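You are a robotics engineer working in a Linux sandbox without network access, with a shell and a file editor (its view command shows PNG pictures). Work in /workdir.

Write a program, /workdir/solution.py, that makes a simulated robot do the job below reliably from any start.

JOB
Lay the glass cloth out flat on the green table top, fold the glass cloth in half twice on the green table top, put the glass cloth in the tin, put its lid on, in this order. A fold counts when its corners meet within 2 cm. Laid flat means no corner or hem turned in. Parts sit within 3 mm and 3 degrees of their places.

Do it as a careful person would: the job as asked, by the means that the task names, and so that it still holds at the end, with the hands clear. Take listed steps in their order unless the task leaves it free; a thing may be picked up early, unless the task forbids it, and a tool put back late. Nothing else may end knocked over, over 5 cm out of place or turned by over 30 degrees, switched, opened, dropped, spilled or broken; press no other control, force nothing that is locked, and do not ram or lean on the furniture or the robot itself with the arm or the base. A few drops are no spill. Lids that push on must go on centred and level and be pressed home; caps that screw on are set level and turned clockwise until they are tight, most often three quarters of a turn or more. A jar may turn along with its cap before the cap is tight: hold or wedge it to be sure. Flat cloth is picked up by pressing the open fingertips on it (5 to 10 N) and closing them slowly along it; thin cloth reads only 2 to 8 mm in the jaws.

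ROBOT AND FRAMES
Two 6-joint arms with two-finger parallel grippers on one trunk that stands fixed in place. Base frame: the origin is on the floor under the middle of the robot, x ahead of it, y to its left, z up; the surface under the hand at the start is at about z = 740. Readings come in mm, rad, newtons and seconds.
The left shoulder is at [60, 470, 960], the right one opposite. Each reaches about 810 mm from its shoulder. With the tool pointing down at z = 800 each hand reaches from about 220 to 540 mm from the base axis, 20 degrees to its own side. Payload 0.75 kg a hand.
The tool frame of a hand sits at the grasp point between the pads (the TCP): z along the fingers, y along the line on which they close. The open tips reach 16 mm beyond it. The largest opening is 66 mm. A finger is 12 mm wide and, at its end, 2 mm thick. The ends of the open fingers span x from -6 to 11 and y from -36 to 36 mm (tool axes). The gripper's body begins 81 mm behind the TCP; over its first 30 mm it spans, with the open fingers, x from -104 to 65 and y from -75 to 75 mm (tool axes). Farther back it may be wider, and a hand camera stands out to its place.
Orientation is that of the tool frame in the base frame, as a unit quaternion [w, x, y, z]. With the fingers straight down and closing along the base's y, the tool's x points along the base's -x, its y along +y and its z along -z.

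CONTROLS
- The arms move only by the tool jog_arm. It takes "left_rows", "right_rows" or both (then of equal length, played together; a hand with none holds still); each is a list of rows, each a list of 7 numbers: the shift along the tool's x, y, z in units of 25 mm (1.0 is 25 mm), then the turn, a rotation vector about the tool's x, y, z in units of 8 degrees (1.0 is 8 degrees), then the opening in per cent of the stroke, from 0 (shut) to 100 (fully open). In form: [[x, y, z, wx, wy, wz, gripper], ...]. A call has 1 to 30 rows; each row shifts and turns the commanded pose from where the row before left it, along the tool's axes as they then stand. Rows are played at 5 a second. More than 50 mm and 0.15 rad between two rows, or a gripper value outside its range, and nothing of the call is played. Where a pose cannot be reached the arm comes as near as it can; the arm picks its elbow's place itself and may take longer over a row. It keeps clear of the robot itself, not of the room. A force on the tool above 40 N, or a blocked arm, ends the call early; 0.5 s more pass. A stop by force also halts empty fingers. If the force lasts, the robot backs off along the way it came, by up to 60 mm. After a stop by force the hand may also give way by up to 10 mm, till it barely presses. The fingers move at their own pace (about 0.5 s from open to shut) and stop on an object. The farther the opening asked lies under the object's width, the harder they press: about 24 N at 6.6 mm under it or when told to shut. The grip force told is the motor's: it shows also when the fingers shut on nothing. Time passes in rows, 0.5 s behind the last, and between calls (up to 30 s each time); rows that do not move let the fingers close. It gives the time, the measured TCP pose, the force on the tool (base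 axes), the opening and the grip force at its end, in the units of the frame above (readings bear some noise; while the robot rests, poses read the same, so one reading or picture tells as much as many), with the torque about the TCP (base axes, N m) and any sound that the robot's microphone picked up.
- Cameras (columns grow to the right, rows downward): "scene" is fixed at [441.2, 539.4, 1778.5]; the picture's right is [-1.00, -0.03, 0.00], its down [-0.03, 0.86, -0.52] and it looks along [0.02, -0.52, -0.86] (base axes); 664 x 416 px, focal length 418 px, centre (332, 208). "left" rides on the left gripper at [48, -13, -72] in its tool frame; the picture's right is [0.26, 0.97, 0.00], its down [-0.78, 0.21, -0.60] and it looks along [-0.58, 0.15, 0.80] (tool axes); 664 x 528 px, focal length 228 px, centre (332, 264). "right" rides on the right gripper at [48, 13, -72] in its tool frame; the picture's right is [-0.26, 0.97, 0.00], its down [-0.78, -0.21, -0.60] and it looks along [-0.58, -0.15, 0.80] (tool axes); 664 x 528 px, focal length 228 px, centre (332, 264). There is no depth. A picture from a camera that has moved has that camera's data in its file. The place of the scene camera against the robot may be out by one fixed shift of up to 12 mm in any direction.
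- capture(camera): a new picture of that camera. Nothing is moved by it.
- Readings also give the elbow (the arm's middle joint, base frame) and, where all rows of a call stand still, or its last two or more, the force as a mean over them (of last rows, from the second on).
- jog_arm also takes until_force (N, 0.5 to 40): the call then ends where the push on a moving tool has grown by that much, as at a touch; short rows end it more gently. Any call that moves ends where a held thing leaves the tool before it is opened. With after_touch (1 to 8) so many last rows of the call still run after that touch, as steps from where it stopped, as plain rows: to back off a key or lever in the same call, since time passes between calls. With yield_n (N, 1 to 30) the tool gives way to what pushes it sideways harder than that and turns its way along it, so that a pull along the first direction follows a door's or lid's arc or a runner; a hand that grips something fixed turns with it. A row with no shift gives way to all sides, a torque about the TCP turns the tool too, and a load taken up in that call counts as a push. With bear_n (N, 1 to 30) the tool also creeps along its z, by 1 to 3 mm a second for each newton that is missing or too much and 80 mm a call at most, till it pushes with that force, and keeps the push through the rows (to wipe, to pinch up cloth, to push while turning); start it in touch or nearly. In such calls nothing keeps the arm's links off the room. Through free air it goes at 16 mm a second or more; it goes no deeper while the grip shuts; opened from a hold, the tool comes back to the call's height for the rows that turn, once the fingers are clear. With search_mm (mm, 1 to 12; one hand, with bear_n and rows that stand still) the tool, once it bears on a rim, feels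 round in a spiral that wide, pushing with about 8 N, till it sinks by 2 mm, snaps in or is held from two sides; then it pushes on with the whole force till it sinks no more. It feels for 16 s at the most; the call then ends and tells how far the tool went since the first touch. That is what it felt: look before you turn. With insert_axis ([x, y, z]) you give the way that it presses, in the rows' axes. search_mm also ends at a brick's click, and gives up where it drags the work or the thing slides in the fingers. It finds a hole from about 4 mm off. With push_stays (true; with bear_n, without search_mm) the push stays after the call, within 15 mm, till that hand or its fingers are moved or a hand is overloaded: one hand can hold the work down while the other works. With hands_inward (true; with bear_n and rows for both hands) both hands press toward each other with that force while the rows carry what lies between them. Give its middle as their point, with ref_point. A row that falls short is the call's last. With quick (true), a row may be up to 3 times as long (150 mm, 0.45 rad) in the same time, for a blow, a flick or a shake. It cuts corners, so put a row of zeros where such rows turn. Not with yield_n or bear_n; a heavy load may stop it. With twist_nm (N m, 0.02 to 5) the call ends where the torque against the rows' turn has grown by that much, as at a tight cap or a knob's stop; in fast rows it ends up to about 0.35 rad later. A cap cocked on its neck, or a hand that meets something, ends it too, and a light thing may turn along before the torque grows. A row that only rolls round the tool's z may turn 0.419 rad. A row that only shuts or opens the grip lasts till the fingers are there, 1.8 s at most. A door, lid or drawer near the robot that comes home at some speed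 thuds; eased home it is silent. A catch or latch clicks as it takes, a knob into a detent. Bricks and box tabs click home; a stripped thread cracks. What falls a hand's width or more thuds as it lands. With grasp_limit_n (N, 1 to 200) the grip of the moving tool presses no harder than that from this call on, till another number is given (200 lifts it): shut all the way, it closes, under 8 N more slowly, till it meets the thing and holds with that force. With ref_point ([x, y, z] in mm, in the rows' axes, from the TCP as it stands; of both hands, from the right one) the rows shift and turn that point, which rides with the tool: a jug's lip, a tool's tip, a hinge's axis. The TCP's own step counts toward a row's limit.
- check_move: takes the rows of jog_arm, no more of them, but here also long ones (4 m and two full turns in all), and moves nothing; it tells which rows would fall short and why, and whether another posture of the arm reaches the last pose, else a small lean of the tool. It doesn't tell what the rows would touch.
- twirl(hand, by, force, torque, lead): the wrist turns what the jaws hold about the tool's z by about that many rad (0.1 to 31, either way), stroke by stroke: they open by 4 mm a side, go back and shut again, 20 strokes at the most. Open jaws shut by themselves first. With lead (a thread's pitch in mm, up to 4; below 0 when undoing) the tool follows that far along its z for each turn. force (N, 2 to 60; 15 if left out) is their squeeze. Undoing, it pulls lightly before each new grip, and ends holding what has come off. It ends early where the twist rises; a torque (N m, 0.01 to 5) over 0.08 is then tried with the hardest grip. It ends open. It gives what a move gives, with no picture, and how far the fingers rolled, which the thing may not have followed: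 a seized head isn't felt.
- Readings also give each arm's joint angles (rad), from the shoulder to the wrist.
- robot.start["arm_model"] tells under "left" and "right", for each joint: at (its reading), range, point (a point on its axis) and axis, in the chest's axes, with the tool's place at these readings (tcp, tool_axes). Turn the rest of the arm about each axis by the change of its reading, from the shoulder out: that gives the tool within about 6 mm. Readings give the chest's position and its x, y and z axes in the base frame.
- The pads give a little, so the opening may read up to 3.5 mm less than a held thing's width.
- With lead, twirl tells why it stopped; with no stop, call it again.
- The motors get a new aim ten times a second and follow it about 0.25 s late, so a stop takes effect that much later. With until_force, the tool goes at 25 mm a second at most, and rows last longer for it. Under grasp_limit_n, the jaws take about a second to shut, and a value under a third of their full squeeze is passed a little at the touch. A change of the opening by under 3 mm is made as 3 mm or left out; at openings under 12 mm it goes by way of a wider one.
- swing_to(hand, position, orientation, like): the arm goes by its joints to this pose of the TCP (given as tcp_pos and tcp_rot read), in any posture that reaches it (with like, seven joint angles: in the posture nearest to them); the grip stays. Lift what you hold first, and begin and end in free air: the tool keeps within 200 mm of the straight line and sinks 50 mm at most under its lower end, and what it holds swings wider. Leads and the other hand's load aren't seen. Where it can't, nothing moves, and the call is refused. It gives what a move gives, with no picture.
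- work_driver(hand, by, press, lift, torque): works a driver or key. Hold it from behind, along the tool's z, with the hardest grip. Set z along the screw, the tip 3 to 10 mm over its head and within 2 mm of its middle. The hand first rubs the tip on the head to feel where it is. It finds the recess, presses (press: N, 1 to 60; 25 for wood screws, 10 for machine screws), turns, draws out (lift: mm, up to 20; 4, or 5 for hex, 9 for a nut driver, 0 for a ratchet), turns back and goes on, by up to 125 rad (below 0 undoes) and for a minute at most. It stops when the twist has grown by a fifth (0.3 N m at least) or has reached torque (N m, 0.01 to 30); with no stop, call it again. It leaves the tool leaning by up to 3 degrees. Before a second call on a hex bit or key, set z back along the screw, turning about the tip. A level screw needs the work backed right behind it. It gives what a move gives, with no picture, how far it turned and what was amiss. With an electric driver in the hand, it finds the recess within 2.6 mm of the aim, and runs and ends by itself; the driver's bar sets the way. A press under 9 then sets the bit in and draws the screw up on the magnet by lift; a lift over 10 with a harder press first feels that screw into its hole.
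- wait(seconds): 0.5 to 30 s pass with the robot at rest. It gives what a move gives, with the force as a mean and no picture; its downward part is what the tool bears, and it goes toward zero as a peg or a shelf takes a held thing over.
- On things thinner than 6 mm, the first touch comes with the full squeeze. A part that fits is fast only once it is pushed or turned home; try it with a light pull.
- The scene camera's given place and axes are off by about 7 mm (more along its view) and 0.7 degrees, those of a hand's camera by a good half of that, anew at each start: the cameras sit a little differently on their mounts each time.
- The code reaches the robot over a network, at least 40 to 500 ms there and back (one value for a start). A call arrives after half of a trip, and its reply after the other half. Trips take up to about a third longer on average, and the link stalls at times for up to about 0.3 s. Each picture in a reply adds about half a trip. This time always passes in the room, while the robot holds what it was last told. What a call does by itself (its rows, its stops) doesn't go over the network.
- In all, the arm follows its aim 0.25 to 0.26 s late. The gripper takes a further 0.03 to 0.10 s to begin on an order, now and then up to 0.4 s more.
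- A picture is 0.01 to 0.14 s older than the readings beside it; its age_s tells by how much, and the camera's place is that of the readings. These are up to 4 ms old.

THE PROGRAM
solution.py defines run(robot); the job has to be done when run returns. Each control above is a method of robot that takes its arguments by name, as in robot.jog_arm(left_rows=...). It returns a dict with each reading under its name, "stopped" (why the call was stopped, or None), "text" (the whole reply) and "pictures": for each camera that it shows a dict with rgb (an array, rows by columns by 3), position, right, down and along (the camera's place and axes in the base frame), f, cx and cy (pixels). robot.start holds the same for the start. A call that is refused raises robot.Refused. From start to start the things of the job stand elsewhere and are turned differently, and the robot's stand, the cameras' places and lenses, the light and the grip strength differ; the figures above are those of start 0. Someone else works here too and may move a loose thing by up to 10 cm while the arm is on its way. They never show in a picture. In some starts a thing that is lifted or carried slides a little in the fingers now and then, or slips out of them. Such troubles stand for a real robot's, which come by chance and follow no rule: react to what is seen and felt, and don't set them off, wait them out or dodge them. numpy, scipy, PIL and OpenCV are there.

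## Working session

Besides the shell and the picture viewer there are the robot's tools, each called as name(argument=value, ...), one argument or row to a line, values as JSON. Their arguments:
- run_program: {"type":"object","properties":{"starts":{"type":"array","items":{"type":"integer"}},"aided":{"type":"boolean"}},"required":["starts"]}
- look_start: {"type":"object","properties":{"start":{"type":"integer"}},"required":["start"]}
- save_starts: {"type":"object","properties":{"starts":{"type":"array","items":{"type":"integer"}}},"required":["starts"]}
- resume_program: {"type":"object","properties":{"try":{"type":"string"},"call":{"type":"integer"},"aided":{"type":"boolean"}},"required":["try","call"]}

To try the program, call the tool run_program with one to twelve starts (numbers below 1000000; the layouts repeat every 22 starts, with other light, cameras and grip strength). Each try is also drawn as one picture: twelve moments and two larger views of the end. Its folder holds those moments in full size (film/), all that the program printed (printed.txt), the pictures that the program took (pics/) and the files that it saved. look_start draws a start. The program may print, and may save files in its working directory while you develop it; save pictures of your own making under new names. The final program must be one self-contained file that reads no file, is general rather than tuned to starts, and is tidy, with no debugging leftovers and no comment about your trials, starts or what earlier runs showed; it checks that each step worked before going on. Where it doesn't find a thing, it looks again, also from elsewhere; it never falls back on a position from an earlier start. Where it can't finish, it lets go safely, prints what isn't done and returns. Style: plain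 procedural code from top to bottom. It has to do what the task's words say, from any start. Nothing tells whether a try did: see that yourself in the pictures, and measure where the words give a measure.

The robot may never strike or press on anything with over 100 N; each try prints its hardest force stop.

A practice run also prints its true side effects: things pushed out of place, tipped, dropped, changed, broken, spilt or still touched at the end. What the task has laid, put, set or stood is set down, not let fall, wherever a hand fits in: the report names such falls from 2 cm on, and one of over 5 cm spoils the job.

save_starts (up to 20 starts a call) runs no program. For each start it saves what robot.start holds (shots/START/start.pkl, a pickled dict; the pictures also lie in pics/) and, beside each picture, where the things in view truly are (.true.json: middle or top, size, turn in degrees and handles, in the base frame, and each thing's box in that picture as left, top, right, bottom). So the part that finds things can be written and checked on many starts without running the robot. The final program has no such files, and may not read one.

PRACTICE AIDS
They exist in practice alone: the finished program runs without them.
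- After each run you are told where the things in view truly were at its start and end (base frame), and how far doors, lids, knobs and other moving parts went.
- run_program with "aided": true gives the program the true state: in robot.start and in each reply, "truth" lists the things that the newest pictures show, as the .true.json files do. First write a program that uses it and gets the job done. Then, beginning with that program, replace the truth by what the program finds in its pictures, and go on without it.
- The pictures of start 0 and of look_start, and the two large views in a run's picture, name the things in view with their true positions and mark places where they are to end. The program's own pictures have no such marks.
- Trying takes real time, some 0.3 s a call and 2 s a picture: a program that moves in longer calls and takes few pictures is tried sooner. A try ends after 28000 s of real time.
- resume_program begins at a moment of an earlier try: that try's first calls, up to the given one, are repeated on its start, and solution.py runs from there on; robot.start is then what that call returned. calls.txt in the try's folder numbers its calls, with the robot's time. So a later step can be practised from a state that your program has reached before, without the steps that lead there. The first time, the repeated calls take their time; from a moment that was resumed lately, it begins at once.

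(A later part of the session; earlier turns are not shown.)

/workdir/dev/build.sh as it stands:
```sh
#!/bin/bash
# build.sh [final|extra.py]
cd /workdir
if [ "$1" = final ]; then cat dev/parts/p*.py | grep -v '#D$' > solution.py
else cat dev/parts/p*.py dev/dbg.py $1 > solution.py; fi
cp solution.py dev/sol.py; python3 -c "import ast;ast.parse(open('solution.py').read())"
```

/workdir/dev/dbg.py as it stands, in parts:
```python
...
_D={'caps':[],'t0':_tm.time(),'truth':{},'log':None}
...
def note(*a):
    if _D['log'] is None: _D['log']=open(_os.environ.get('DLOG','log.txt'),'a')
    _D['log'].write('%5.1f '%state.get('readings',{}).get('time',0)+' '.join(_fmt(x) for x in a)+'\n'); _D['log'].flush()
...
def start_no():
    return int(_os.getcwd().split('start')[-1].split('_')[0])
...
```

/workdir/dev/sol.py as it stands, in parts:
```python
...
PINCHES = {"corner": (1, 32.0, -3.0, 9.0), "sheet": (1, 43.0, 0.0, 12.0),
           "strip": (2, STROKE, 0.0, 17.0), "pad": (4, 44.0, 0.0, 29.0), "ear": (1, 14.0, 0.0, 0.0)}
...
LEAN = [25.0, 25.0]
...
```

```bash
cd /workdir; cat dev/parts/p3*.py dev/parts/p4*.py dev/parts/p7*.py; cat dev/lg.sh
```

```text
# ---------------------------------------------------------------- seeing the cloth

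def table_view(shots, centre, half, cell, z=TABLE + 2):
    """A plan of the table about centre, each cell from the picture that sees it best.

    It holds the cloth's outline in steps of 1 mm, counter-clockwise, for each point
    of it whether bare table is seen beside it, and how red the cloth is in each cell.
    """
    steps = np.arange(-half, half + cell / 2, cell)
    grid = np.dstack(np.meshgrid(centre[0] + steps, centre[1] + steps, [z]))
    best, share, red = np.zeros((3,) + grid.shape[:2])
    picture = np.zeros(grid.shape, np.uint8)  #D
    for shot in shots:
        pixels = (project(shot, grid) - 0.5).astype(np.float32)
        tinware = cv2.morphologyEx(shot["blue"].astype(np.uint8), cv2.MORPH_OPEN, np.ones((7, 7)))
        masks = shot["white"], shot["green"] | (tinware > 0)
        known = cv2.morphologyEx((masks[0] | masks[1]).astype(np.uint8), cv2.MORPH_OPEN, np.ones((3, 3)))
        white, green = (cv2.remap((mask * known).astype(np.float32), pixels, None, cv2.INTER_LINEAR)
                        for mask in masks)
        ray = camera_pose(shot)[0] - grid
        merit = (white + green > 0.8) * ray[..., 2] ** 2 / np.linalg.norm(ray, axis=2) ** 3
        picture[(merit > best) | (best == 0)] = cv2.remap(shot["rgb"], pixels, None, cv2.INTER_LINEAR)[(merit > best) | (best == 0)]  #D
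        share = np.where(merit > best, white / (white + green + 1e-6), share)
        red = np.where(merit > best, cv2.remap(shot["red"], pixels, None, cv2.INTER_LINEAR), red)
        best = np.maximum(best, merit)
    on_top = np.all((grid[..., :2] > state["top"][0] + 4) & (grid[..., :2] < state["top"][1] + 3), axis=2)
    view = {"origin": grid[0, 0, :2], "cell": cell, "known": (best > 0) & on_top, "outline": None}
    view["rgb"] = picture  #D
    cloth = (view["known"] & (share > 0.5)).astype(np.uint8)
    bare = (view["known"] & (share <= 0.5)).astype(np.uint8)
    view["cloth"], view["red"] = cloth.astype(float), cloth * red
    size = 2 * int(1 + 4 / cell) + 1
    cloth = cv2.morphologyEx(cloth, cv2.MORPH_CLOSE, np.ones((size, size))) & (1 - bare)
    blobs = outlines(cloth)
    if not blobs or cv2.contourArea(blobs[0]) * cell ** 2 < 400:
        return view
    ring = blobs[0][::-1]
    seen = cv2.dilate(bare, np.ones((size + 4, size + 4)))[ring[:, 1], ring[:, 0]]
    ring = gaussian_filter1d(view["origin"] + cell * ring, 0.8, axis=0, mode="wrap")
    arc = np.r_[0, np.cumsum(np.linalg.norm(np.diff(ring, axis=0), axis=1))]
    even = np.arange(0.0, arc[-1])
    view["outline"] = np.c_[np.interp(even, arc, ring[:, 0]), np.interp(even, arc, ring[:, 1])]
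    view["seen"] = np.interp(even, arc, seen) > 0.5
    moments = cv2.moments(view["outline"].astype(np.float32))
    view["area"] = moments["m00"]
    view["centre"] = np.array([moments["m10"], moments["m01"]]) / moments["m00"]
    return view


def opening_angles(outline, span):
    """The inner angle at each point of an outline, between the points span mm either side."""
    ahead = np.roll(outline, -span, axis=0) - outline
    behind = np.roll(outline, span, axis=0) - outline
    angles = (bearing(behind.T) - bearing(ahead.T)) % 360
    return angles, bearing(ahead.T) + angles / 2


def corners_of(view, widest=150):
    """The pointed places of the cloth's outline."""
    outline = view["outline"]
    if outline is None:
        return []
    fine, _ = opening_angles(outline, 14)
    middle, inward = opening_angles(outline, 30)
    coarse, _ = opening_angles(outline, 60)
    pointed = (fine + middle) / 2
    corners = []
    for index in np.argsort(pointed):
        if pointed[index] > widest:
            break
        around = np.arange(index - 22, index + 23) % len(outline)
        if pointed[index] <= pointed[around].min() and view["seen"][around[10:-10]].mean() > 0.8:
            corners.append({"place": outline[index], "inward": inward[index], "index": index,
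                            "angles": np.array([fine[index], middle[index], coarse[index]])})
    return corners


def redness(view, starts, inward):
    """How red the cloth is, on average, along a line from each of the starts toward that bearing."""
    points = starts[:, None] + np.arange(6.0, 56.0)[:, None] * direction(inward)
    cells = ((points - view["origin"]) / view["cell"]).T[::-1]
    red, cloth = (map_coordinates(view[key], cells, order=1).sum(axis=0) for key in ("red", "cloth"))
    return red / np.maximum(cloth, 20)


def rectangle(view, angle):
    """The corners of a rectangle of cloth whose far side lies toward about that bearing.

    They are the near left, near right, far right and far left one, each where two sides
    would meet. A corner tells how far the cloth falls short of it and how bent the side after it is.
    """
    outline = view["outline"]
    angle += wrapped(cv2.minAreaRect(outline.astype(np.float32))[2] - angle, 90)
    ends = [np.argmax(outline @ direction(angle + turn)) for turn in (135, 225, 315, 45)]
    lines, bends = [], []
    for first, last in zip(ends, np.roll(ends, -1)):
        side = np.roll(outline, -first, axis=0)[:(last - first) % len(outline)]
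        if len(side) < 60:
            return None
        side = side[len(side) // 7:-(len(side) // 7)]
        normal = np.linalg.svd(side - side.mean(axis=0), full_matrices=False)[2][1]
        lines.append(np.r_[normal, side.mean(axis=0) @ normal])
        bends.append(np.abs(side @ normal - lines[-1][2]).max())
    meeting = np.stack([np.roll(lines, 1, axis=0), lines], axis=1)
    if np.abs(np.linalg.det(meeting[..., :2])).min() < 0.7:
        return None
    places = np.linalg.solve(meeting[..., :2], meeting[..., 2:])[..., 0]
    ahead = np.roll(places, -1, axis=0) - places
    inward = unit(ahead) - np.roll(unit(ahead), 1, axis=0)
    return [{"place": place, "inward": bearing(way), "side": np.linalg.norm(side), "bend": bend,
             "missing": -cv2.pointPolygonTest(outline.astype(np.float32), place.tolist(), True)}
            for place, way, side, bend in zip(places, inward, ahead, bends)]

# ---------------------------------------------------------------- the lid

def locate(kind):
    """The rough place of the tin or lid: from the scene camera, else from the hands."""
    found = find(snap("scene"), kind)
    if not found:
        park(HANDS)
        found = find(snap("scene"), kind)
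    for hand in HANDS:
        for y in (350, 150, -50):
            if not found:
                park([OTHER[hand]])
                travel({hand: viewpoint(hand, np.array([450.0, SIDE[hand] * y, TABLE]), 480)})
                found = find(snap(hand), kind)
    if not found:
        raise Unfinished("the %s is nowhere to be seen" % kind)
    return found[0]


def sight(kind, place, cameras):
    """Measure a thing with several cameras at once and calibrate them against it.

    Returns its place, or None if the first camera does not see it.
    """
    views = []
    for camera in cameras:
        shot = snap(camera)
        found = find(shot, kind, place)
        if found:
            views.append((shot, found[1]))
            place = found[0] if camera == cameras[0] else place
        elif camera == cameras[0]:
            return None
    state["sightings"].append({"kind": kind, "place": place, "views": views})
    calibrate()
    true_thing("tin" if kind == "tin" else "tin lid")  #D
    return state["sightings"][-1]["place"]


def measure_lid(hand, place):
    """Look at the lid from above with one hand and from the side with the other."""
    for _ in range(3):
        target = at(place, LID_PLATE)
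        travel({hand: viewpoint(hand, target, 400),
                OTHER[hand]: viewpoint(OTHER[hand], target, 560, low=39)})
        seen = sight("lid", place, (hand, OTHER[hand], "scene"))
        if seen is not None:
            return seen
        place = locate("lid")
    raise Unfinished("the lid cannot be measured")


def measure_tin(place):
    for _ in range(3):
        travel({"right": viewpoint("right", at(place, TIN_RIM), 380)})
        seen = sight("tin", place, ("right",))
        if seen is not None and np.linalg.norm(seen[:2] - place[:2]) < 45:
            state["tin"] = seen
            return
        place = locate("tin") if seen is None else seen
    raise Unfinished("the tin cannot be measured")


def holds_knob(hand):
    return abs(grip_width(hand) - KNOB_WIDTH) < 4.5


def knob_axes(hand, place):
    """The tool axes with which a hand takes the knob of a lid at that place."""
    heading = azimuth(hand, place)
    tilt = least_tilt(hand, at(place, KNOB_TOP), heading, margin=12)
    if tilt is None:
        raise Unfinished("the lid is out of reach")
    return tool_axes(heading, tilt)


def find_knob(shot, near, lift):
    """Where the knob stands, a hole in the blue of a lid raised by lift, or None."""
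    blobs, nesting = cv2.findContours(shot["blue"].astype(np.uint8), cv2.RETR_CCOMP, cv2.CHAIN_APPROX_NONE)
    for blob, (*_, parent) in zip(blobs, nesting[0] if blobs else ()):
        rim = on_plane(shot, blob[:, 0] + 0.5, (LID_PLATE + KNOB_TOP) / 2 + lift + 2)
        middle, size, _ = cv2.minAreaRect(rim.astype(np.float32))
        if parent >= 0 and 20 < min(size) < 33 and max(size) < 55 and distance(middle, near[:2]) < 90:
            return np.array(middle)
    return None


def take_knob(hand, place, lift=0.0, goal=None):
    """Grip the lid, which lies lift over the table, by its knob, in the posture for a goal. Returns where it lay."""
    for _ in range(5):
        axes, top = knob_axes(hand, place if goal is None else goal), KNOB_TOP + lift
        travel({hand: (at(place, top + 75), axes, STROKE)})
        shot = snap(hand)
        found, knob = find(shot, "lid", place, lift), find_knob(shot, place, lift)
        true_thing("tin lid"); note("knob at", knob)  #D
        if not found and knob is None:
            place = locate("lid")
            continue
        seen = found[0] if found else place
        if knob is not None and distance(knob, seen[:2]) > 8:
            seen = np.r_[knob, seen[2]]
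        place, moved = seen, distance(seen[:2], place[:2])
        if moved > 25:
            continue
        tip = at(place, top - 7) + 8 * axes[:, 2]
        come_down(hand, tip, axes, tolerance=2.5)
        set_grip([hand], 0)
        if holds_knob(hand):
            return place
        set_grip([hand], STROKE)
        move({hand: (tip + 90 * UP, axes, STROKE)})
    raise Unfinished("the lid's knob cannot be gripped")


def lid_carried_to(hand, place, goals):
    """The hand's pose that puts the gripped lid on the first goal (x, y, yaw) within reach."""
    tip, axes = pose_of(hand)
    axes = aim_of(hand)[1]
    for goal in goals:
        turns = wrapped(goal[2] - place[2], 90) + np.array([0, -90, 90])
        wanted = azimuth(hand, goal) - bearing(-axes[:, 0])
        for turn in sorted(turns, key=lambda t: abs(wrapped(t - wanted))):
            end = at(goal, 0) + about_z(turn) @ (tip - at(place, 0)), about_z(turn) @ axes
            if within_reach(hand, *end) and within_reach(hand, end[0] + 30 * UP, end[1]):
                return end
    raise Unfinished("there is no place for the lid within reach")


def shift_lid(hand, place, goals):
    """Move the lid over the table to one of the goals, low enough not to fall."""
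    for _ in range(4):
        place = take_knob(hand, place)
        tip, axes = lid_carried_to(hand, place, goals)
        follow({hand: [(aim_of(hand)[0] + 28 * UP, None, None), (tip + 24 * UP, axes, None)]}, speed=150)
        carried = holds_knob(hand)
        if carried:
            move({hand: (tip - 7 * UP, axes, None)}, speed=60)
        set_grip([hand], STROKE)
        move({hand: (tip + 95 * UP, axes, STROKE)})
        found = find(snap(hand), "lid", at(tip, goals[0][2]))
        true_thing("tin lid")  #D
        place = found[0] if found else locate("lid")
        if np.linalg.norm(place[:2] - tip[:2]) < 25 and abs(wrapped(place[2] - goals[0][2], 90)) < 12:
            return place
    raise Unfinished("the lid cannot be moved")


def beside_tin():
    """The y at which the free part of the table begins."""
    return solid("tin", state["tin"])[:, 1].max()


def make_room():
    """Find the things, choose where the cloth is to lie and put the lid aside."""
    park(HANDS)
    lid, tin = locate("lid"), locate("tin")
    lid = measure_lid("left", lid)
    measure_tin(tin)
    state["top"] = find_table(snap("scene"))
    side = state["top"][1, 1] - LID_HALF - 6
    nearest = beside_tin() + CLOTH / 2 + 28
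    state["middle"] = max(nearest, min(0.0, side - LID_HALF - CLOTH / 2 - 42))
    note("top", state["top"], "middle", state["middle"])  #D
    y = min(side, state["middle"] + CLOTH / 2 + LID_HALF + 130)
    if solid("lid", lid)[:, 1].min() < max(state["middle"], 50) + CLOTH / 2 + 60:
        lid = shift_lid("left", lid, [np.array([x, y, 0.0]) for x in (590, 570, 550, 530, 490)])
    state["lid"] = lid

# ---------------------------------------------------------------- into the tin

TIN_FLOOR = 744.0


def runway():
    """The bearing in which the tin's left wall faces, and where before it the folded cloth is to wait."""
    facing = 90 + wrapped(state["tin"][2], 90)
    return facing, state["tin"][:2] + (TIN_HALF + 72 + CLOTH / 4) * direction(facing)


def spine_spot(corners):
    """The spot in the middle of the folded cloth's spine, which is its near side; the fingers close across it."""
    near_left, near_right = (corner["place"] for corner in corners[:2])
    inward = bearing(near_left - near_right) - 90
    return dict(spot_at((near_left + near_right) / 2, inward, [inward], "pad", care=3.0), heading=inward + 90)


def draw_into_tin(spot):
    """Draw the folded cloth by its spine over the tin's wall, so that its layers stay on each other.

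    Returns whether it was pinched.
    """
    park(["left"])
    if not take({"right": spot}):
        return False
    pairs("PADTAKEN"); note("grips", grip_width("right")); snap("right")  #D
    tin, facing = state["tin"], runway()[0]
    end = CLOTH / 4 - 12
    stations = [{"right": at(tin[:2] + ahead * direction(facing), z)} for ahead, z in (
        (TIN_HALF + 78, TABLE + 38), (TIN_HALF + 30, TIN_RIM + 32), (TIN_HALF - 20, TIN_RIM + 30),
        (30, TIN_RIM + 8), (-30, TIN_FLOOR + 28), (10 - end, TIN_FLOOR + 16), (-end, TIN_FLOOR + 12))]
    carry(stations, 90, upright=False)
    pairs("INTIN"); note("grips", grip_width("right"))  #D
    let_go(["right"], TIN_FLOOR + 6, 26)
    return True


def lies_in_tin():
    """Look into the tin and draw in what hangs over its rim. Returns whether the cloth is in it."""
    for _ in range(4):
        measure_tin(state["tin"])
        tin = state["tin"]
        view = table_view([snap("right")], tin, 230, 1.0, TIN_RIM)
        draw("tin", view); pairs("TIN")  #D
        if view["outline"] is None or square_distance(view["centre"], tin) > TIN_HALF:
            return False
        off_centre = square_distance(view["outline"], tin)
        note("in tin", off_centre.max(), view["area"] / CLOTH ** 2)  #D
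        if off_centre.max() < TIN_HALF - 2:
            return True
        outward = unit(view["outline"][off_centre > TIN_HALF - 3].mean(axis=0) - tin[:2])
        pull = min(off_centre.max() - TIN_HALF + 30, 70)
        slide(tin[:2] + pull / 2 * outward, -pull * outward, floor=TIN_FLOOR)
    raise Unfinished("the cloth hangs over the tin's rim")


# ---------------------------------------------------------------- putting the lid on

SEATED = 41.0


def seen_from_above(kind, near, lift=0.0, tin=None):
    """The place (x, y, yaw) and lift of the tin or lid as the right hand's camera alone has them, or None.

    A tin (place, lift) under the lid may show beside it.
    """
    shot = snap("right")
    edge = blue_blobs(shot)[1]
    edge = edge[square_distance(on_plane(shot, edge, lift + (TIN_RIM if kind == "tin" else LID_PLATE)), near) < 135]
    true_thing("tin"); true_thing("tin lid")  #D
    if len(edge) < 100:
        return None
    off_tin = hull_distance(project(shot, solid("tin", *tin)), edge) if tin else np.inf

    def misfits(values):
        off = hull_distance(project(shot, solid(kind, values, values[3])), edge)
        return np.r_[np.minimum(off, off_tin), (values[3] - lift) / 2]

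    fit = least_squares(misfits, np.r_[near, lift], loss="soft_l1", f_scale=0.5)
    note("above", kind, fit.x, np.percentile(np.abs(fit.fun), [50, 75, 90]), len(edge))  #D
    return (fit.x[:3], fit.x[3]) if np.percentile(np.abs(fit.fun), 75) < 1.5 else None


def meeting_place():
    """Where the lid lies within reach of both hands."""
    return np.array([345.0, max(0.0, beside_tin() + LID_HALF + 22), 0.0])


def put_lid_back():
    """Take the lid that the right hand holds off the tin and set it down on the table."""
    high = KNOB_TOP + SEATED + 22
    follow({"right": [(at(aim_of("right")[0], high), None, None), (at(meeting_place(), high), None, None),
                      (at(meeting_place(), KNOB_TOP - 16), None, None)]}, speed=100)
    let_go_of_knob()


def let_go_of_knob():
    set_grip(["right"], 50)
    move({"right": (aim_of("right")[0] + 80 * UP, None, STROKE)}, speed=150)


def hand_lid_over():
    """Put the lid on the table where the right hand gets at it. Returns its place."""
    for _ in range(5):
        park(HANDS)
        lid = locate("lid")
        if distance(lid[:2], state["tin"][:2]) < 190:
            take_knob("right", state["tin"], SEATED + 5, meeting_place())
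            put_lid_back()
        elif distance(lid[:2], meeting_place()[:2]) > 40 and lid[1] > meeting_place()[1] - 40:
            shift_lid("left", lid, [meeting_place()])
        else:
            return lid
    raise Unfinished("the lid cannot be brought to the tin")


def set_lid_on(lid, goal):
    """Carry the lid low to the tin and set it down on it at goal. Returns whether it got there."""
    lid = take_knob("right", lid)
    lid = (seen_from_above("lid", lid) or [lid])[0]
    start, turn = pose_of("right")[0], about_z(wrapped(goal[2] - lid[2], 90))
    tip, axes = at(goal, SEATED) + turn @ (start - at(lid, 0)), turn @ aim_of("right")[1]
    gap = square_distance(solid("lid", lid)[:, :2], goal).min() - TIN_HALF - 35
    beside = start + max(gap, 0) * at(unit(goal[:2] - lid[:2]), 0)
    follow({"right": [(start + 30 * UP, None, None), (beside + 30 * UP, None, None)]}, speed=150)
    if holds_knob("right"):
        follow({"right": [(at(beside, tip[2] + 40), None, None), (tip + 40 * UP, axes, None)]}, speed=150)
        come_down("right", tip + 16 * UP, axes, tolerance=1.5)
        move({"right": (aim_of("right")[0] - 11 * UP, None, None)}, speed=40, rest=2)
        note("lowered", pose_of("right")[0] - tip, upward_force("right"))  #D
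    arrived = holds_knob("right")
    let_go_of_knob()
    return arrived


def nudge_lid(lid, shift):
    """Shift the lid on the tin by closing the fingers round where its knob should be."""
    heading = azimuth("right", lid) + wrapped(bearing(shift) + 90 - azimuth("right", lid), 180)
    axes, z = tool_axes(heading), KNOB_TOP + SEATED - 13
    travel({"right": (at(lid, z + 75), axes, STROKE)})
    come_down("right", at(lid, z), axes, tolerance=6.0)
    lid = (seen_from_above("lid", lid, SEATED) or [lid])[0]
    come_down("right", at(lid[:2] + shift, z), axes, tolerance=1.0)
    set_grip(["right"], KNOB_WIDTH + 14)
    set_grip(["right"], KNOB_WIDTH - 2)
    seen_from_above("lid", lid, SEATED); note("nudged", lid, shift, pose_of("right")[0], grip_width("right"))  #D
    let_go_of_knob()


def put_lid_on():
    """Put the lid on the tin and nudge it until it has sunk in where the tin stands.

    Both are measured from one and the same pose. A lid that lies level but far off
    is hooked over the tin's wall; it is set on anew, with an allowance for the miss.
    """
    def look(kind, *where):
        follow({"right": [(lookout + [0, 20, -40], about_z(6) @ axes, STROKE), (lookout, axes, None)]}, rest=2)
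        return seen_from_above(kind, *where) or (None, None)

    allowance = np.zeros(3)
    for _ in range(5):
        lid = hand_lid_over()
        measure_tin(state["tin"])
        lookout, axes = at(state["tin"], TIN_RIM + 190), tool_axes(heading_of(knob_axes("right", lid)))
        tin, rim = look("tin", state["tin"])
        if tin is None or not set_lid_on(lid, tin + allowance):
            continue
        for nudges in range(6):
            lid, lift = look("lid", tin, rim + SEATED, (tin, rim))
            note("LID", lid is not None and (lid - tin, lift - rim))  #D
            if lid is None:
                break
            off, sunk = distance(lid[:2], tin[:2]), lift < rim + SEATED + 1.8
            if sunk and off < 2.0 and abs(lid[2] - tin[2]) < 2:
                return
            if nudges == 0 and off < 14:
                allowance += 0.7 * (tin - lid)
            if off > (5.5 if sunk else 12) or abs(lid[2] - tin[2]) > 2:
                break
            nudge_lid(lid, max(off, 0 if sunk else 2.5) * unit(tin[:2] - lid[:2]))
    raise Unfinished("the lid does not sit square on the tin")

#!/bin/bash
# lg.sh run starts... : compact log
r=$1; shift
for s in "$@"; do echo "== $s"; grep -E "${G:-ROUND|EMPTY|SLIP|LOST|UNFIN|FOLD|pull|TRUE (hang|fold)|corner .*\(\)$}" runs/${r}_start$s/log.txt | cut -c1-${W:-130}; done
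```

```bash
cd /workdir; cat > dev/x19.py <<'E'
_run=run
def run(robot):
    s=start_no(); _D['limit']=520
    k=[0,1,2,3,4,5,7,9,10,13,16,18].index(s)
    if k%2: PINCHES['strip']=(2,52.,0.,17.)
    LEAN[0]=25.*((k//2)%2)
    note('SETUP',PINCHES['strip'],LEAN)
    _run(robot)
E
dev/build.sh dev/x19.py; df -h /workdir | tail -1
```

```text
/dev/vda        252G  5.7G   76G   7% /
```

run_program(
  starts=[0,1,2,3,4,5,7,9,10,13,16,18],
  aided=true,
)

```text
start 0: the program ran to its end; ended at 596 s after 436 calls; force stops 0; side effects: none; picture: runs/040_start0/film.png
truly, at the start (base frame, mm): glass cloth middle [490.0, -174.0, 761.0], its own corners [[417.0, -138.0, 741.0], [398.0, -264.0, 741.0], [547.0, -149.0, 771.0], [539.0, -61.0, 741.0]], 24% lying open; green table top top [570.0, -135.0, 740.0], turned 90.0 degrees; tin top [410.0, -480.0, 744.0], turned -90.0 degrees; tin lid middle [502.0, 192.0, 757.0], turned 142.0 degrees; tin middle [410.0, -480.0, 765.0], turned -90.0 degrees
truly, at the end (base frame, mm): green table top top [570.0, -135.0, 740.0], turned 90.0 degrees; tin lid middle [410.0, -480.0, 799.0], turned -180.0 degrees; tube sleeve middle [363.0, 429.0, 775.0], turned -90.0 degrees; tube sleeve middle [411.0, 429.0, 775.0], turned -90.0 degrees; tube sleeve middle [363.0, 475.0, 775.0], turned -90.0 degrees; tube sleeve middle [411.0, 475.0, 775.0], turned -90.0 degrees; blue sample tube middle [459.0, 429.0, 785.0], turned -90.0 degrees; tube sleeve middle [363.0, 521.0, 775.0], turned -90.0 degrees; tin middle [410.0, -480.0, 765.0], turned -90.0 degrees; centrifuge tube rack middle [435.0, 475.0, 755.0], turned -90.0 degrees

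start 1: the program ran to its end; ended at 554 s after 357 calls; force stops 0; side effects: none; picture: runs/040_start1/film.png
truly, at the start (base frame, mm): glass cloth middle [470.0, -3.0, 761.0], its own corners [[381.0, 41.0, 741.0], [388.0, -84.0, 741.0], [502.0, -14.0, 804.0], [493.0, 113.0, 742.0]], 22% lying open; green table top top [570.0, -35.0, 740.0], turned 90.0 degrees; tin top [410.0, -380.0, 744.0], turned -90.0 degrees; tin lid middle [396.0, 251.0, 757.0], turned 18.0 degrees; tin middle [410.0, -380.0, 765.0], turned -90.0 degrees
truly, at the end (base frame, mm): glass cloth middle [407.0, -30.0, 743.0], its own corners [[588.0, 146.0, 741.0], [235.0, 136.0, 742.0], [237.0, -208.0, 751.0], [549.0, -186.0, 759.0]], 92% lying open; green table top top [570.0, -35.0, 740.0], turned 90.0 degrees; tin top [410.0, -380.0, 744.0], turned -90.0 degrees; tin lid middle [614.0, 349.0, 757.0], turned 0.0 degrees; tin middle [410.0, -380.0, 765.0], turned -90.0 degrees; tube sleeve middle [363.0, 529.0, 775.0], turned -90.0 degrees
Not done: laying the cloth flat, folding it twice, putting it in the tin, putting the lid on (debug time limit).

start 2: the program ran to its end; ended at 530 s after 315 calls; force stops 0; side effects: none; picture: runs/040_start2/film.png
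truly, at the start (base frame, mm): glass cloth middle [484.0, 13.0, 756.0], its own corners [[417.0, 82.0, 752.0], [364.0, -34.0, 741.0], [557.0, -22.0, 741.0], [584.0, 106.0, 742.0]], 30% lying open; green table top top [570.0, -35.0, 740.0], turned 90.0 degrees; tin top [410.0, -380.0, 744.0], turned -90.0 degrees; tin lid middle [443.0, 275.0, 757.0], turned 82.0 degrees; tin middle [410.0, -380.0, 765.0], turned -90.0 degrees
truly, at the end (base frame, mm): glass cloth middle [344.0, -30.0, 749.0], its own corners [[477.0, -137.0, 746.0], [428.0, -165.0, 762.0], [416.0, 95.0, 745.0], [400.0, 100.0, 742.0]], 35% lying open; green table top top [570.0, -35.0, 740.0], turned 90.0 degrees; tin top [410.0, -380.0, 744.0], turned -90.0 degrees; tin lid middle [592.0, 349.0, 757.0], turned 85.0 degrees; tin middle [410.0, -380.0, 765.0], turned -90.0 degrees; tube sleeve middle [363.0, 529.0, 775.0], turned -90.0 degrees
Not done: laying the cloth flat, folding it twice, putting it in the tin, putting the lid on (debug time limit).

start 3: the program ran to its end; ended at 316 s after 300 calls; force stops 0; side effects: none; picture: runs/040_start3/film.png
truly, at the start (base frame, mm): glass cloth middle [469.0, -72.0, 761.0], its own corners [[389.0, -28.0, 741.0], [388.0, -174.0, 741.0], [515.0, -68.0, 741.0], [428.0, 49.0, 741.0]], 25% lying open; green table top top [570.0, -35.0, 740.0], turned 90.0 degrees; tin top [410.0, -380.0, 744.0], turned -90.0 degrees; tin lid middle [428.0, 221.0, 757.0], turned 176.0 degrees; tin middle [410.0, -380.0, 765.0], turned -90.0 degrees
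truly, at the end (base frame, mm): glass cloth middle [513.0, 115.0, 748.0], its own corners [[474.0, 285.0, 752.0], [641.0, -14.0, 741.0], [649.0, -8.0, 744.0], [471.0, 286.0, 756.0]], 37% lying open; green table top top [570.0, -35.0, 740.0], turned 90.0 degrees; tin top [410.0, -380.0, 744.0], turned -90.0 degrees; tin lid middle [588.0, 339.0, 757.0], turned 180.0 degrees; tin middle [410.0, -380.0, 765.0], turned -90.0 degrees; tube sleeve middle [363.0, 529.0, 775.0], turned -90.0 degrees; tube sleeve middle [411.0, 529.0, 775.0], turned -90.0 degrees
Not done: laying the cloth flat, folding it twice, putting it in the tin, putting the lid on (the cloth does not come to lie as it should).

start 4: the program ran to its end; ended at 597 s after 314 calls; force stops 0; side effects: none; picture: runs/040_start4/film.png
truly, at the start (base frame, mm): glass cloth middle [493.0, -51.0, 758.0], its own corners [[419.0, 7.0, 741.0], [373.0, -97.0, 741.0], [569.0, -58.0, 741.0], [543.0, 69.0, 741.0]], 28% lying open; green table top top [570.0, -35.0, 740.0], turned 90.0 degrees; tin top [410.0, -380.0, 744.0], turned -90.0 degrees; tin lid middle [438.0, 262.0, 757.0], turned -104.0 degrees; tin middle [410.0, -380.0, 765.0], turned -90.0 degrees
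truly, at the end (base frame, mm): glass cloth middle [334.0, -58.0, 753.0], its own corners [[369.0, 100.0, 745.0], [397.0, -3.0, 780.0], [415.0, -141.0, 741.0], [395.0, -22.0, 741.0]], 29% lying open; green table top top [570.0, -35.0, 740.0], turned 90.0 degrees; tin top [410.0, -380.0, 744.0], turned -90.0 degrees; tin lid middle [590.0, 352.0, 757.0], turned -89.0 degrees; tin middle [410.0, -380.0, 765.0], turned -90.0 degrees; tube sleeve middle [363.0, 529.0, 775.0], turned -90.0 degrees; tube sleeve middle [411.0, 529.0, 775.0], turned -90.0 degrees
Not done: laying the cloth flat, folding it twice, putting it in the tin, putting the lid on (debug time limit).

start 5: the program ran to its end; ended at 546 s after 417 calls; force stops 0; side effects: none; picture: runs/040_start5/film.png
truly, at the start (base frame, mm): glass cloth middle [574.0, 64.0, 758.0], its own corners [[491.0, 125.0, 741.0], [473.0, -9.0, 741.0], [636.0, 42.0, 741.0], [656.0, 188.0, 741.0]], 27% lying open; green table top top [570.0, 65.0, 740.0], turned 90.0 degrees; tin top [410.0, -280.0, 744.0], turned -90.0 degrees; tin lid middle [559.0, 361.0, 757.0], turned 133.0 degrees; tin middle [410.0, -280.0, 765.0], turned -90.0 degrees
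truly, at the end (base frame, mm): glass cloth middle [328.0, 44.0, 747.0], its own corners [[415.0, 137.0, 750.0], [430.0, 49.0, 743.0], [424.0, 103.0, 741.0], [415.0, 133.0, 746.0]], 27% lying open; green table top top [570.0, 65.0, 740.0], turned 90.0 degrees; tin top [410.0, -288.0, 744.0], turned -90.0 degrees; tin lid middle [587.0, 442.0, 757.0], turned 180.0 degrees; tin middle [410.0, -288.0, 765.0], turned -90.0 degrees
Not done: laying the cloth flat, folding it twice, putting it in the tin, putting the lid on (debug time limit).

start 7: the program ran to its end; ended at 563 s after 304 calls; force stops 0; side effects: none; picture: runs/040_start7/film.png
truly, at the start (base frame, mm): glass cloth middle [530.0, 42.0, 759.0], its own corners [[440.0, 112.0, 741.0], [407.0, -23.0, 741.0], [622.0, 29.0, 759.0], [642.0, 150.0, 741.0]], 26% lying open; green table top top [570.0, 65.0, 740.0], turned 90.0 degrees; tin top [410.0, -280.0, 744.0], turned -90.0 degrees; tin lid middle [597.0, 414.0, 757.0], turned -2.0 degrees; tin middle [410.0, -280.0, 765.0], turned -90.0 degrees
truly, at the end (base frame, mm): glass cloth middle [435.0, 44.0, 741.0], its own corners [[613.0, -129.0, 752.0], [268.0, -118.0, 757.0], [257.0, 217.0, 741.0], [595.0, 196.0, 760.0]], 100% lying open; green table top top [570.0, 65.0, 740.0], turned 90.0 degrees; tin top [420.0, -278.0, 744.0], turned -93.0 degrees; tin lid middle [597.0, 414.0, 757.0], turned -2.0 degrees; tin middle [420.0, -278.0, 765.0], turned -93.0 degrees
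Not done: laying the cloth flat, folding it twice, putting it in the tin, putting the lid on (debug time limit).

start 9: the program ran to its end; ended at 569 s after 326 calls; force stops 0; side effects: none; picture: runs/040_start9/film.png
truly, at the start (base frame, mm): glass cloth middle [476.0, -150.0, 759.0], its own corners [[386.0, -132.0, 741.0], [399.0, -252.0, 741.0], [546.0, -132.0, 741.0], [444.0, -41.0, 741.0]], 24% lying open; green table top top [570.0, -135.0, 740.0], turned 90.0 degrees; tin top [410.0, -480.0, 744.0], turned -90.0 degrees; tin lid middle [408.0, 161.0, 757.0], turned -57.0 degrees; tin middle [410.0, -480.0, 765.0], turned -90.0 degrees
truly, at the end (base frame, mm): glass cloth middle [384.0, -103.0, 743.0], its own corners [[550.0, 81.0, 741.0], [209.0, 36.0, 747.0], [273.0, -269.0, 763.0], [556.0, -269.0, 741.0]], 88% lying open; green table top top [570.0, -135.0, 740.0], turned 90.0 degrees; tin top [410.0, -480.0, 744.0], turned -90.0 degrees; tin lid middle [587.0, 245.0, 757.0], turned -1.0 degrees; tube sleeve middle [363.0, 429.0, 775.0], turned -90.0 degrees; tube sleeve middle [411.0, 429.0, 775.0], turned -90.0 degrees; tube sleeve middle [363.0, 475.0, 775.0], turned -90.0 degrees; tube sleeve middle [411.0, 475.0, 775.0], turned -90.0 degrees; blue sample tube middle [459.0, 429.0, 785.0], turned -90.0 degrees; tube sleeve middle [363.0, 521.0, 775.0], turned -90.0 degrees; tin middle [410.0, -480.0, 765.0], turned -90.0 degrees; centrifuge tube rack middle [435.0, 475.0, 755.0], turned -90.0 degrees; red sample tube middle [459.0, 475.0, 785.0], turned -90.0 degrees; tube sleeve middle [411.0, 521.0, 775.0], turned -90.0 degrees
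Not done: laying the cloth flat, folding it twice, putting it in the tin, putting the lid on (debug time limit).

start 10: the program ran to its end; ended at 542 s after 351 calls; force stops 0; side effects: none; picture: runs/040_start10/film.png
truly, at the start (base frame, mm): glass cloth middle [487.0, -16.0, 762.0], its own corners [[416.0, 32.0, 744.0], [393.0, -82.0, 741.0], [547.0, -28.0, 741.0], [526.0, 94.0, 741.0]], 26% lying open; green table top top [570.0, -35.0, 740.0], turned 90.0 degrees; tin top [410.0, -380.0, 744.0], turned -90.0 degrees; tin lid middle [529.0, 247.0, 757.0], turned -1.0 degrees; tin middle [410.0, -380.0, 765.0], turned -90.0 degrees
truly, at the end (base frame, mm): glass cloth middle [411.0, -58.0, 746.0], its own corners [[536.0, -104.0, 752.0], [566.0, 30.0, 741.0], [237.0, 87.0, 741.0], [348.0, -2.0, 753.0]], 59% lying open; green table top top [570.0, -35.0, 740.0], turned 90.0 degrees; tin top [410.0, -380.0, 744.0], turned -90.0 degrees; tin lid middle [594.0, 338.0, 757.0], turned 1.0 degrees; tin middle [410.0, -380.0, 765.0], turned -90.0 degrees; tube sleeve middle [363.0, 529.0, 775.0], turned -90.0 degrees; tube sleeve middle [411.0, 529.0, 775.0], turned -90.0 degrees
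Not done: laying the cloth flat, folding it twice, putting it in the tin, putting the lid on (debug time limit).

start 13: the program ran to its end; ended at 387 s after 273 calls; force stops 0; side effects: none; picture: runs/040_start13/film.png
truly, at the start (base frame, mm): glass cloth middle [418.0, -74.0, 767.0], its own corners [[351.0, -31.0, 741.0], [344.0, -169.0, 741.0], [473.0, -56.0, 813.0], [391.0, 36.0, 741.0]], 21% lying open; green table top top [570.0, -85.0, 740.0], turned 90.0 degrees; tin top [410.0, -430.0, 744.0], turned -90.0 degrees; tin lid middle [461.0, 222.0, 757.0], turned 17.0 degrees; tin middle [410.0, -430.0, 765.0], turned -90.0 degrees
truly, at the end (base frame, mm): green table top top [570.0, -85.0, 740.0], turned 90.0 degrees; tin lid middle [410.0, -430.0, 799.0], turned 0.0 degrees; tube sleeve middle [363.0, 479.0, 775.0], turned -90.0 degrees; tin middle [410.0, -430.0, 765.0], turned -90.0 degrees; tube sleeve middle [411.0, 479.0, 775.0], turned -90.0 degrees; tube sleeve middle [363.0, 525.0, 775.0], turned -90.0 degrees; blue sample tube middle [459.0, 479.0, 785.0], turned -90.0 degrees

start 16: the program ran to its end; ended at 560 s after 313 calls; force stops 0; side effects: none; picture: runs/040_start16/film.png
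truly, at the start (base frame, mm): glass cloth middle [533.0, 161.0, 759.0], its own corners [[448.0, 174.0, 742.0], [485.0, 44.0, 741.0], [581.0, 172.0, 741.0], [506.0, 286.0, 741.0]], 25% lying open; green table top top [570.0, 165.0, 740.0], turned 90.0 degrees; tin top [410.0, -180.0, 744.0], turned -90.0 degrees; tin lid middle [415.0, 484.0, 757.0], turned 57.0 degrees; tin middle [410.0, -180.0, 765.0], turned -90.0 degrees
truly, at the end (base frame, mm): glass cloth middle [372.0, 141.0, 745.0], its own corners [[249.0, -23.0, 750.0], [492.0, -38.0, 750.0], [508.0, 310.0, 742.0], [257.0, 295.0, 750.0]], 68% lying open; green table top top [570.0, 165.0, 740.0], turned 90.0 degrees; tin top [411.0, -185.0, 744.0], turned -89.0 degrees; tin lid middle [593.0, 538.0, 757.0], turned 91.0 degrees; tin middle [411.0, -185.0, 765.0], turned -89.0 degrees
Not done: laying the cloth flat, folding it twice, putting it in the tin, putting the lid on (debug time limit).

start 18: the program ran to its end; ended at 549 s after 388 calls; force stops 0; side effects: none; picture: runs/040_start18/film.png
truly, at the start (base frame, mm): glass cloth middle [486.0, -184.0, 763.0], its own corners [[440.0, -131.0, 741.0], [388.0, -242.0, 741.0], [537.0, -203.0, 795.0], [559.0, -79.0, 741.0]], 20% lying open; green table top top [570.0, -135.0, 740.0], turned 90.0 degrees; tin top [410.0, -480.0, 744.0], turned -90.0 degrees; tin lid middle [549.0, 180.0, 757.0], turned 21.0 degrees; tin middle [410.0, -480.0, 765.0], turned -90.0 degrees; tube sleeve middle [363.0, 429.0, 775.0], turned -90.0 degrees; tube sleeve middle [411.0, 429.0, 775.0], turned -90.0 degrees
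truly, at the end (base frame, mm): glass cloth middle [395.0, -107.0, 742.0], its own corners [[562.0, 77.0, 741.0], [262.0, 65.0, 756.0], [282.0, -285.0, 746.0], [568.0, -273.0, 741.0]], 91% lying open; green table top top [570.0, -135.0, 740.0], turned 90.0 degrees; tin top [410.0, -480.0, 744.0], turned -90.0 degrees; tin lid middle [585.0, 239.0, 757.0], turned 1.0 degrees; tube sleeve middle [363.0, 429.0, 775.0], turned -90.0 degrees; tube sleeve middle [411.0, 429.0, 775.0], turned -90.0 degrees; tube sleeve middle [363.0, 475.0, 775.0], turned -90.0 degrees; tube sleeve middle [411.0, 475.0, 775.0], turned -90.0 degrees; blue sample tube middle [459.0, 429.0, 785.0], turned -90.0 degrees; tube sleeve middle [363.0, 521.0, 775.0], turned -90.0 degrees; tin middle [410.0, -480.0, 765.0], turned -90.0 degrees; centrifuge tube rack middle [435.0, 475.0, 755.0], turned -90.0 degrees; red sample tube middle [459.0, 475.0, 785.0], turned -90.0 degrees; tube sleeve middle [411.0, 521.0, 775.0], turned -90.0 degrees
Not done: laying the cloth flat, folding it twice, putting it in the tin, putting the lid on (debug time limit).
```

```bash
cd /workdir; G='SETUP|ROUND|EMPTY|SLIP|UNFIN|smooth|PAIRS (HANG|LAID|TIN|INTIN|PADT)|grips|^ *[0-9.]+ lay |pull|SLIDE' W=110 dev/lg.sh 040 0 1 2 3 4 5
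```

```text
== 0
  0.0 SETUP (2 66.0 0.00 17.0) (0.00 25.0)
 39.6 ROUND 0 0 area 0.24
 39.6 pull right [394.2 -128.4] [371.6 -0.33]
 72.1 ROUND 0 1 area 0.33
103.5 lay 700.0 268.0
119.2 ROUND 0 2 area 1.01
148.5 lay 175.9 610.0
169.4 ROUND 0 3 area 1.03
169.4 smooth left=([643.0 121.2] 47.8 hd -49 tl 28 ro 0)
184.0 ROUND 0 4 area 1.00
212.9 lay 700.0 268.0
229.0 ROUND 0 5 area 1.00
258.5 lay 175.9 610.0
274.5 ROUND 0 6 area 1.00
274.5 smooth right=([277.1 -262.8] 28.6 hd -45 tl -0 ro 0)
295.4 ROUND 0 7 area 1.02
323.4 lay 175.9 610.0
339.2 ROUND 0 8 area 1.00
368.1 lay 700.0 268.0
384.0 ROUND 0 9 area 1.06
403.6 grips (2.30 2.30) 339.5
409.1 PAIRS HANG (18 28)
409.1 grips (2.30 2.30)
414.0 PAIRS LAID (9 10)
418.5 PAIRS HANG (16 17)
418.5 grips (2.30 2.30)
423.5 PAIRS LAID (8 11)
429.4 ROUND 1 9 area 0.54
451.5 grips (4.2 4.6) 134.0
457.9 PAIRS HANG (11 14 17 21 26 38)
457.9 grips (4.2 4.2)
462.9 PAIRS LAID (5 10 10 12 12 20)
466.8 PAIRS HANG (3 6 8 11 13 18)
466.8 grips (4.2 4.2)
471.6 PAIRS LAID (6 8 10 11 13 19)
480.8 ROUND 2 9 area 0.27
504.1 ROUND 2 9 area 0.26
525.4 PAIRS PADTAKEN (5 9 11 33 34 39)
525.4 grips 4.2
530.4 PAIRS INTIN (2 9 9 38 39 45)
530.4 grips 4.2
540.5 PAIRS TIN (2 8 8 39 39 45)
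== 1
  0.0 SETUP (2 52.0 0.00 17.0) (0.00 25.0)
 29.6 ROUND 0 0 area 0.23
 29.6 pull right [395.4 -83.5] [372.9 -211.5]
 69.5 ROUND 0 1 area 0.35
104.8 lay 700.0 268.0
121.6 ROUND 0 2 area 0.94
148.1 lay 176.0 610.0
165.1 ROUND 0 3 area 1.04
200.4 grips (2.30 2.30) 344.6
206.8 PAIRS HANG (5 26)
206.8 grips (2.30 2.10)
212.5 PAIRS LAID (7 12)
217.4 PAIRS HANG (16 29)
217.4 grips (2.30 2.10)
223.1 PAIRS LAID (11 11)
229.6 ROUND 1 3 area 0.54
301.2 grips (2.30 3.6) 137.7
308.1 PAIRS HANG (38 42 52 75 108 115)
308.1 grips (2.30 3.4)
313.4 PAIRS LAID (34 56 68 88 105 137)
317.5 PAIRS HANG (45 52 71 78 124 126)
317.5 grips (2.30 3.4)
322.9 PAIRS LAID (40 65 70 103 117 157)
332.6 ROUND 2 3 area 0.32
363.9 lay 700.0 268.0
383.4 ROUND 0 4 area 0.33
383.4 pull right [246.7 -73.4] [346.3 -156.9]
416.8 ROUND 0 5 area 0.31
441.1 lay 700.0 268.0
459.2 ROUND 0 6 area 0.64
486.6 lay 176.0 610.0
503.2 ROUND 0 7 area 0.98
531.9 lay 700.0 268.0
550.1 ROUND 0 8 area 0.99
550.1 UNFINISHED debug time limit
== 2
  0.0 SETUP (2 66.0 0.00 17.0) (25.0 25.0)
 32.9 ROUND 0 0 area 0.30
 32.9 pull right [364.1 -29.7] [341.5 -157.7]
 73.8 ROUND 0 1 area 0.45
116.5 lay 700.0 268.0
134.3 ROUND 0 2 area 0.85
155.9 EMPTY (left)
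175.7 EMPTY (left)
205.8 lay 174.5 610.0
225.4 ROUND 0 3 area 1.04
225.4 smooth right=([257.7 -149.8] 34.1 hd 132 tl 4 ro 0)
244.3 ROUND 0 4 area 1.05
244.3 smooth right=([235.8 -175.9] 30.9 hd -47 tl -0 ro 0)
268.7 ROUND 0 5 area 1.05
298.1 EMPTY (right)
324.0 lay 700.0 268.0
343.6 ROUND 0 6 area 1.05
368.5 grips (2.40 2.40) 337.2
376.1 PAIRS HANG (11 29)
376.1 grips (2.40 2.40)
382.8 PAIRS LAID (5 6)
387.8 PAIRS HANG (8 58)
387.8 grips (2.20 2.40)
394.5 PAIRS LAID (5 6)
401.7 ROUND 1 6 area 0.54
429.2 grips (3.8 4.3) 130.8
437.6 PAIRS HANG (18 25 27 35 39 48)
437.6 grips (3.6 4.1)
443.8 PAIRS LAID (2 12 14 18 26 27)
448.2 PAIRS HANG (21 24 32 38 43 49)
448.2 grips (3.6 3.9)
454.5 PAIRS LAID (7 14 16 20 24 30)
471.8 ROUND 2 6 area 0.28
504.2 lay 700.0 268.0
524.8 ROUND 0 7 area 0.35
524.8 UNFINISHED debug time limit
== 3
  0.0 SETUP (2 52.0 0.00 17.0) (25.0 25.0)
 27.4 ROUND 0 0 area 0.24
 27.4 pull left [371.1 -33.0] [348.5 95.0]
 59.4 EMPTY (left)
 86.1 ROUND 0 1 area 0.33
116.6 lay 700.0 268.0
132.4 ROUND 0 2 area 1.02
132.4 smooth left=([215.0 144.2] 30.5 hd 46 tl -12 ro -0)
151.3 ROUND 0 3 area 1.02
166.1 grips (2.30 2.00) 334.7
172.3 PAIRS HANG (5 26)
172.3 grips (2.30 1.70)
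175.8 PAIRS LAID (8 10)
175.8 PAIRS HANG (8 10)
175.8 grips (2.30 0.00)
175.8 PAIRS LAID (8 10)
175.8 SLIPPED left=([485.8 257.0 873.6] 2.30) right=([536.2 -76.0 875.0] 0.00)
187.7 ROUND 1 3 area 0.39
187.7 pull left [383.6 97.0] [361.0 -31.0]
199.4 ROUND 0 4 area 0.38
205.4 ROUND 0 5 area 0.39
211.6 ROUND 0 6 area 0.39
217.8 ROUND 0 7 area 0.39
224.3 ROUND 0 8 area 0.39
230.6 ROUND 0 9 area 0.39
236.8 ROUND 0 10 area 0.38
243.0 ROUND 0 11 area 0.38
248.8 ROUND 0 12 area 0.38
255.0 ROUND 0 13 area 0.39
261.0 ROUND 0 14 area 0.39
267.4 ROUND 0 15 area 0.38
273.2 ROUND 0 16 area 0.38
279.2 ROUND 0 17 area 0.38
285.5 ROUND 0 18 area 0.39
291.3 ROUND 0 19 area 0.39
297.1 ROUND 0 20 area 0.39
303.4 ROUND 0 21 area 0.38
309.6 ROUND 0 22 area 0.38
312.7 UNFINISHED the cloth does not come to lie as it should
== 4
  0.0 SETUP (2 66.0 0.00 17.0) (0.00 25.0)
 40.0 ROUND 0 0 area 0.29
 40.0 pull left [386.7 6.5] [364.2 134.5]
 85.5 ROUND 0 1 area 0.48
122.7 lay 700.0 268.0
140.8 ROUND 0 2 area 0.92
176.2 lay 173.2 610.0
197.7 ROUND 0 3 area 1.04
226.9 grips (2.40 2.40) 336.1
235.2 PAIRS HANG (13 15)
235.2 grips (2.40 2.40)
242.4 PAIRS LAID (8 14)
247.8 PAIRS HANG (14 19)
247.8 grips (2.10 2.40)
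255.0 PAIRS LAID (8 13)
263.2 ROUND 1 3 area 0.54
322.7 grips (4.2 5.2) 138.6
331.6 PAIRS HANG (12 36 42 47 55 66)
331.6 grips (4.2 4.9)
338.8 PAIRS LAID (10 17 23 41 56 64)
343.6 PAIRS HANG (9 33 39 40 56 65)
343.6 grips (4.2 4.9)
350.7 PAIRS LAID (9 19 25 39 56 63)
366.8 ROUND 2 3 area 0.29
402.6 lay 700.0 268.0
426.5 ROUND 0 4 area 0.28
461.5 lay 700.0 268.0
486.9 ROUND 0 5 area 0.33
516.0 EMPTY (right)
539.2 EMPTY (right)
565.5 lay 700.0 268.0
590.3 ROUND 0 6 area 0.30
590.3 UNFINISHED debug time limit
== 5
  0.0 SETUP (2 52.0 0.00 17.0) (0.00 25.0)
 30.9 ROUND 0 0 area 0.26
 30.9 pull right [476.8 -12.3] [411.8 -124.9]
 74.6 ROUND 0 1 area 0.38
104.1 EMPTY (right)
131.4 lay 700.0 268.0
146.3 ROUND 0 2 area 0.87
146.3 pull right [213.0 -49.8] [335.2 -5.4]
164.2 EMPTY (right)
185.9 ROUND 0 3 area 0.71
208.3 lay 172.3 610.0
225.5 ROUND 0 4 area 0.90
249.6 lay 700.0 268.0
264.7 ROUND 0 5 area 1.05
264.7 smooth right=([254.7 -160.0] 30.6 hd 134 tl 4 ro 0)
281.9 ROUND 0 6 area 1.04
304.1 lay 172.3 610.0
321.0 ROUND 0 7 area 1.06
353.1 grips (2.30 2.30) 337.5
358.6 PAIRS HANG (6 57)
358.6 grips (2.30 2.30)
363.8 PAIRS LAID (6 10)
368.4 PAIRS HANG (6 46)
368.4 grips (2.30 2.30)
373.3 PAIRS LAID (6 12)
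379.5 ROUND 1 7 area 0.54
403.0 grips (4.6 4.6) 139.7
409.1 PAIRS HANG (4 20 23 33 46 50)
409.1 grips (4.1 4.4)
413.9 PAIRS LAID (16 20 29 36 45 61)
417.7 PAIRS HANG (4 18 22 31 46 50)
417.7 grips (3.9 4.1)
422.5 PAIRS LAID (16 20 29 35 46 60)
430.3 ROUND 2 7 area 0.29
437.2 ROUND 0 8 area 0.29
444.4 ROUND 0 9 area 0.29
451.3 ROUND 0 10 area 0.29
459.5 ROUND 0 11 area 0.29
467.5 ROUND 0 12 area 0.29
475.5 ROUND 0 13 area 0.29
483.7 ROUND 0 14 area 0.29
483.7 pull left [281.5 122.9] [346.5 235.5]
492.9 ROUND 0 15 area 0.29
524.5 lay 680.0 268.0
543.5 ROUND 0 16 area 0.28
543.5 UNFINISHED debug time limit
```

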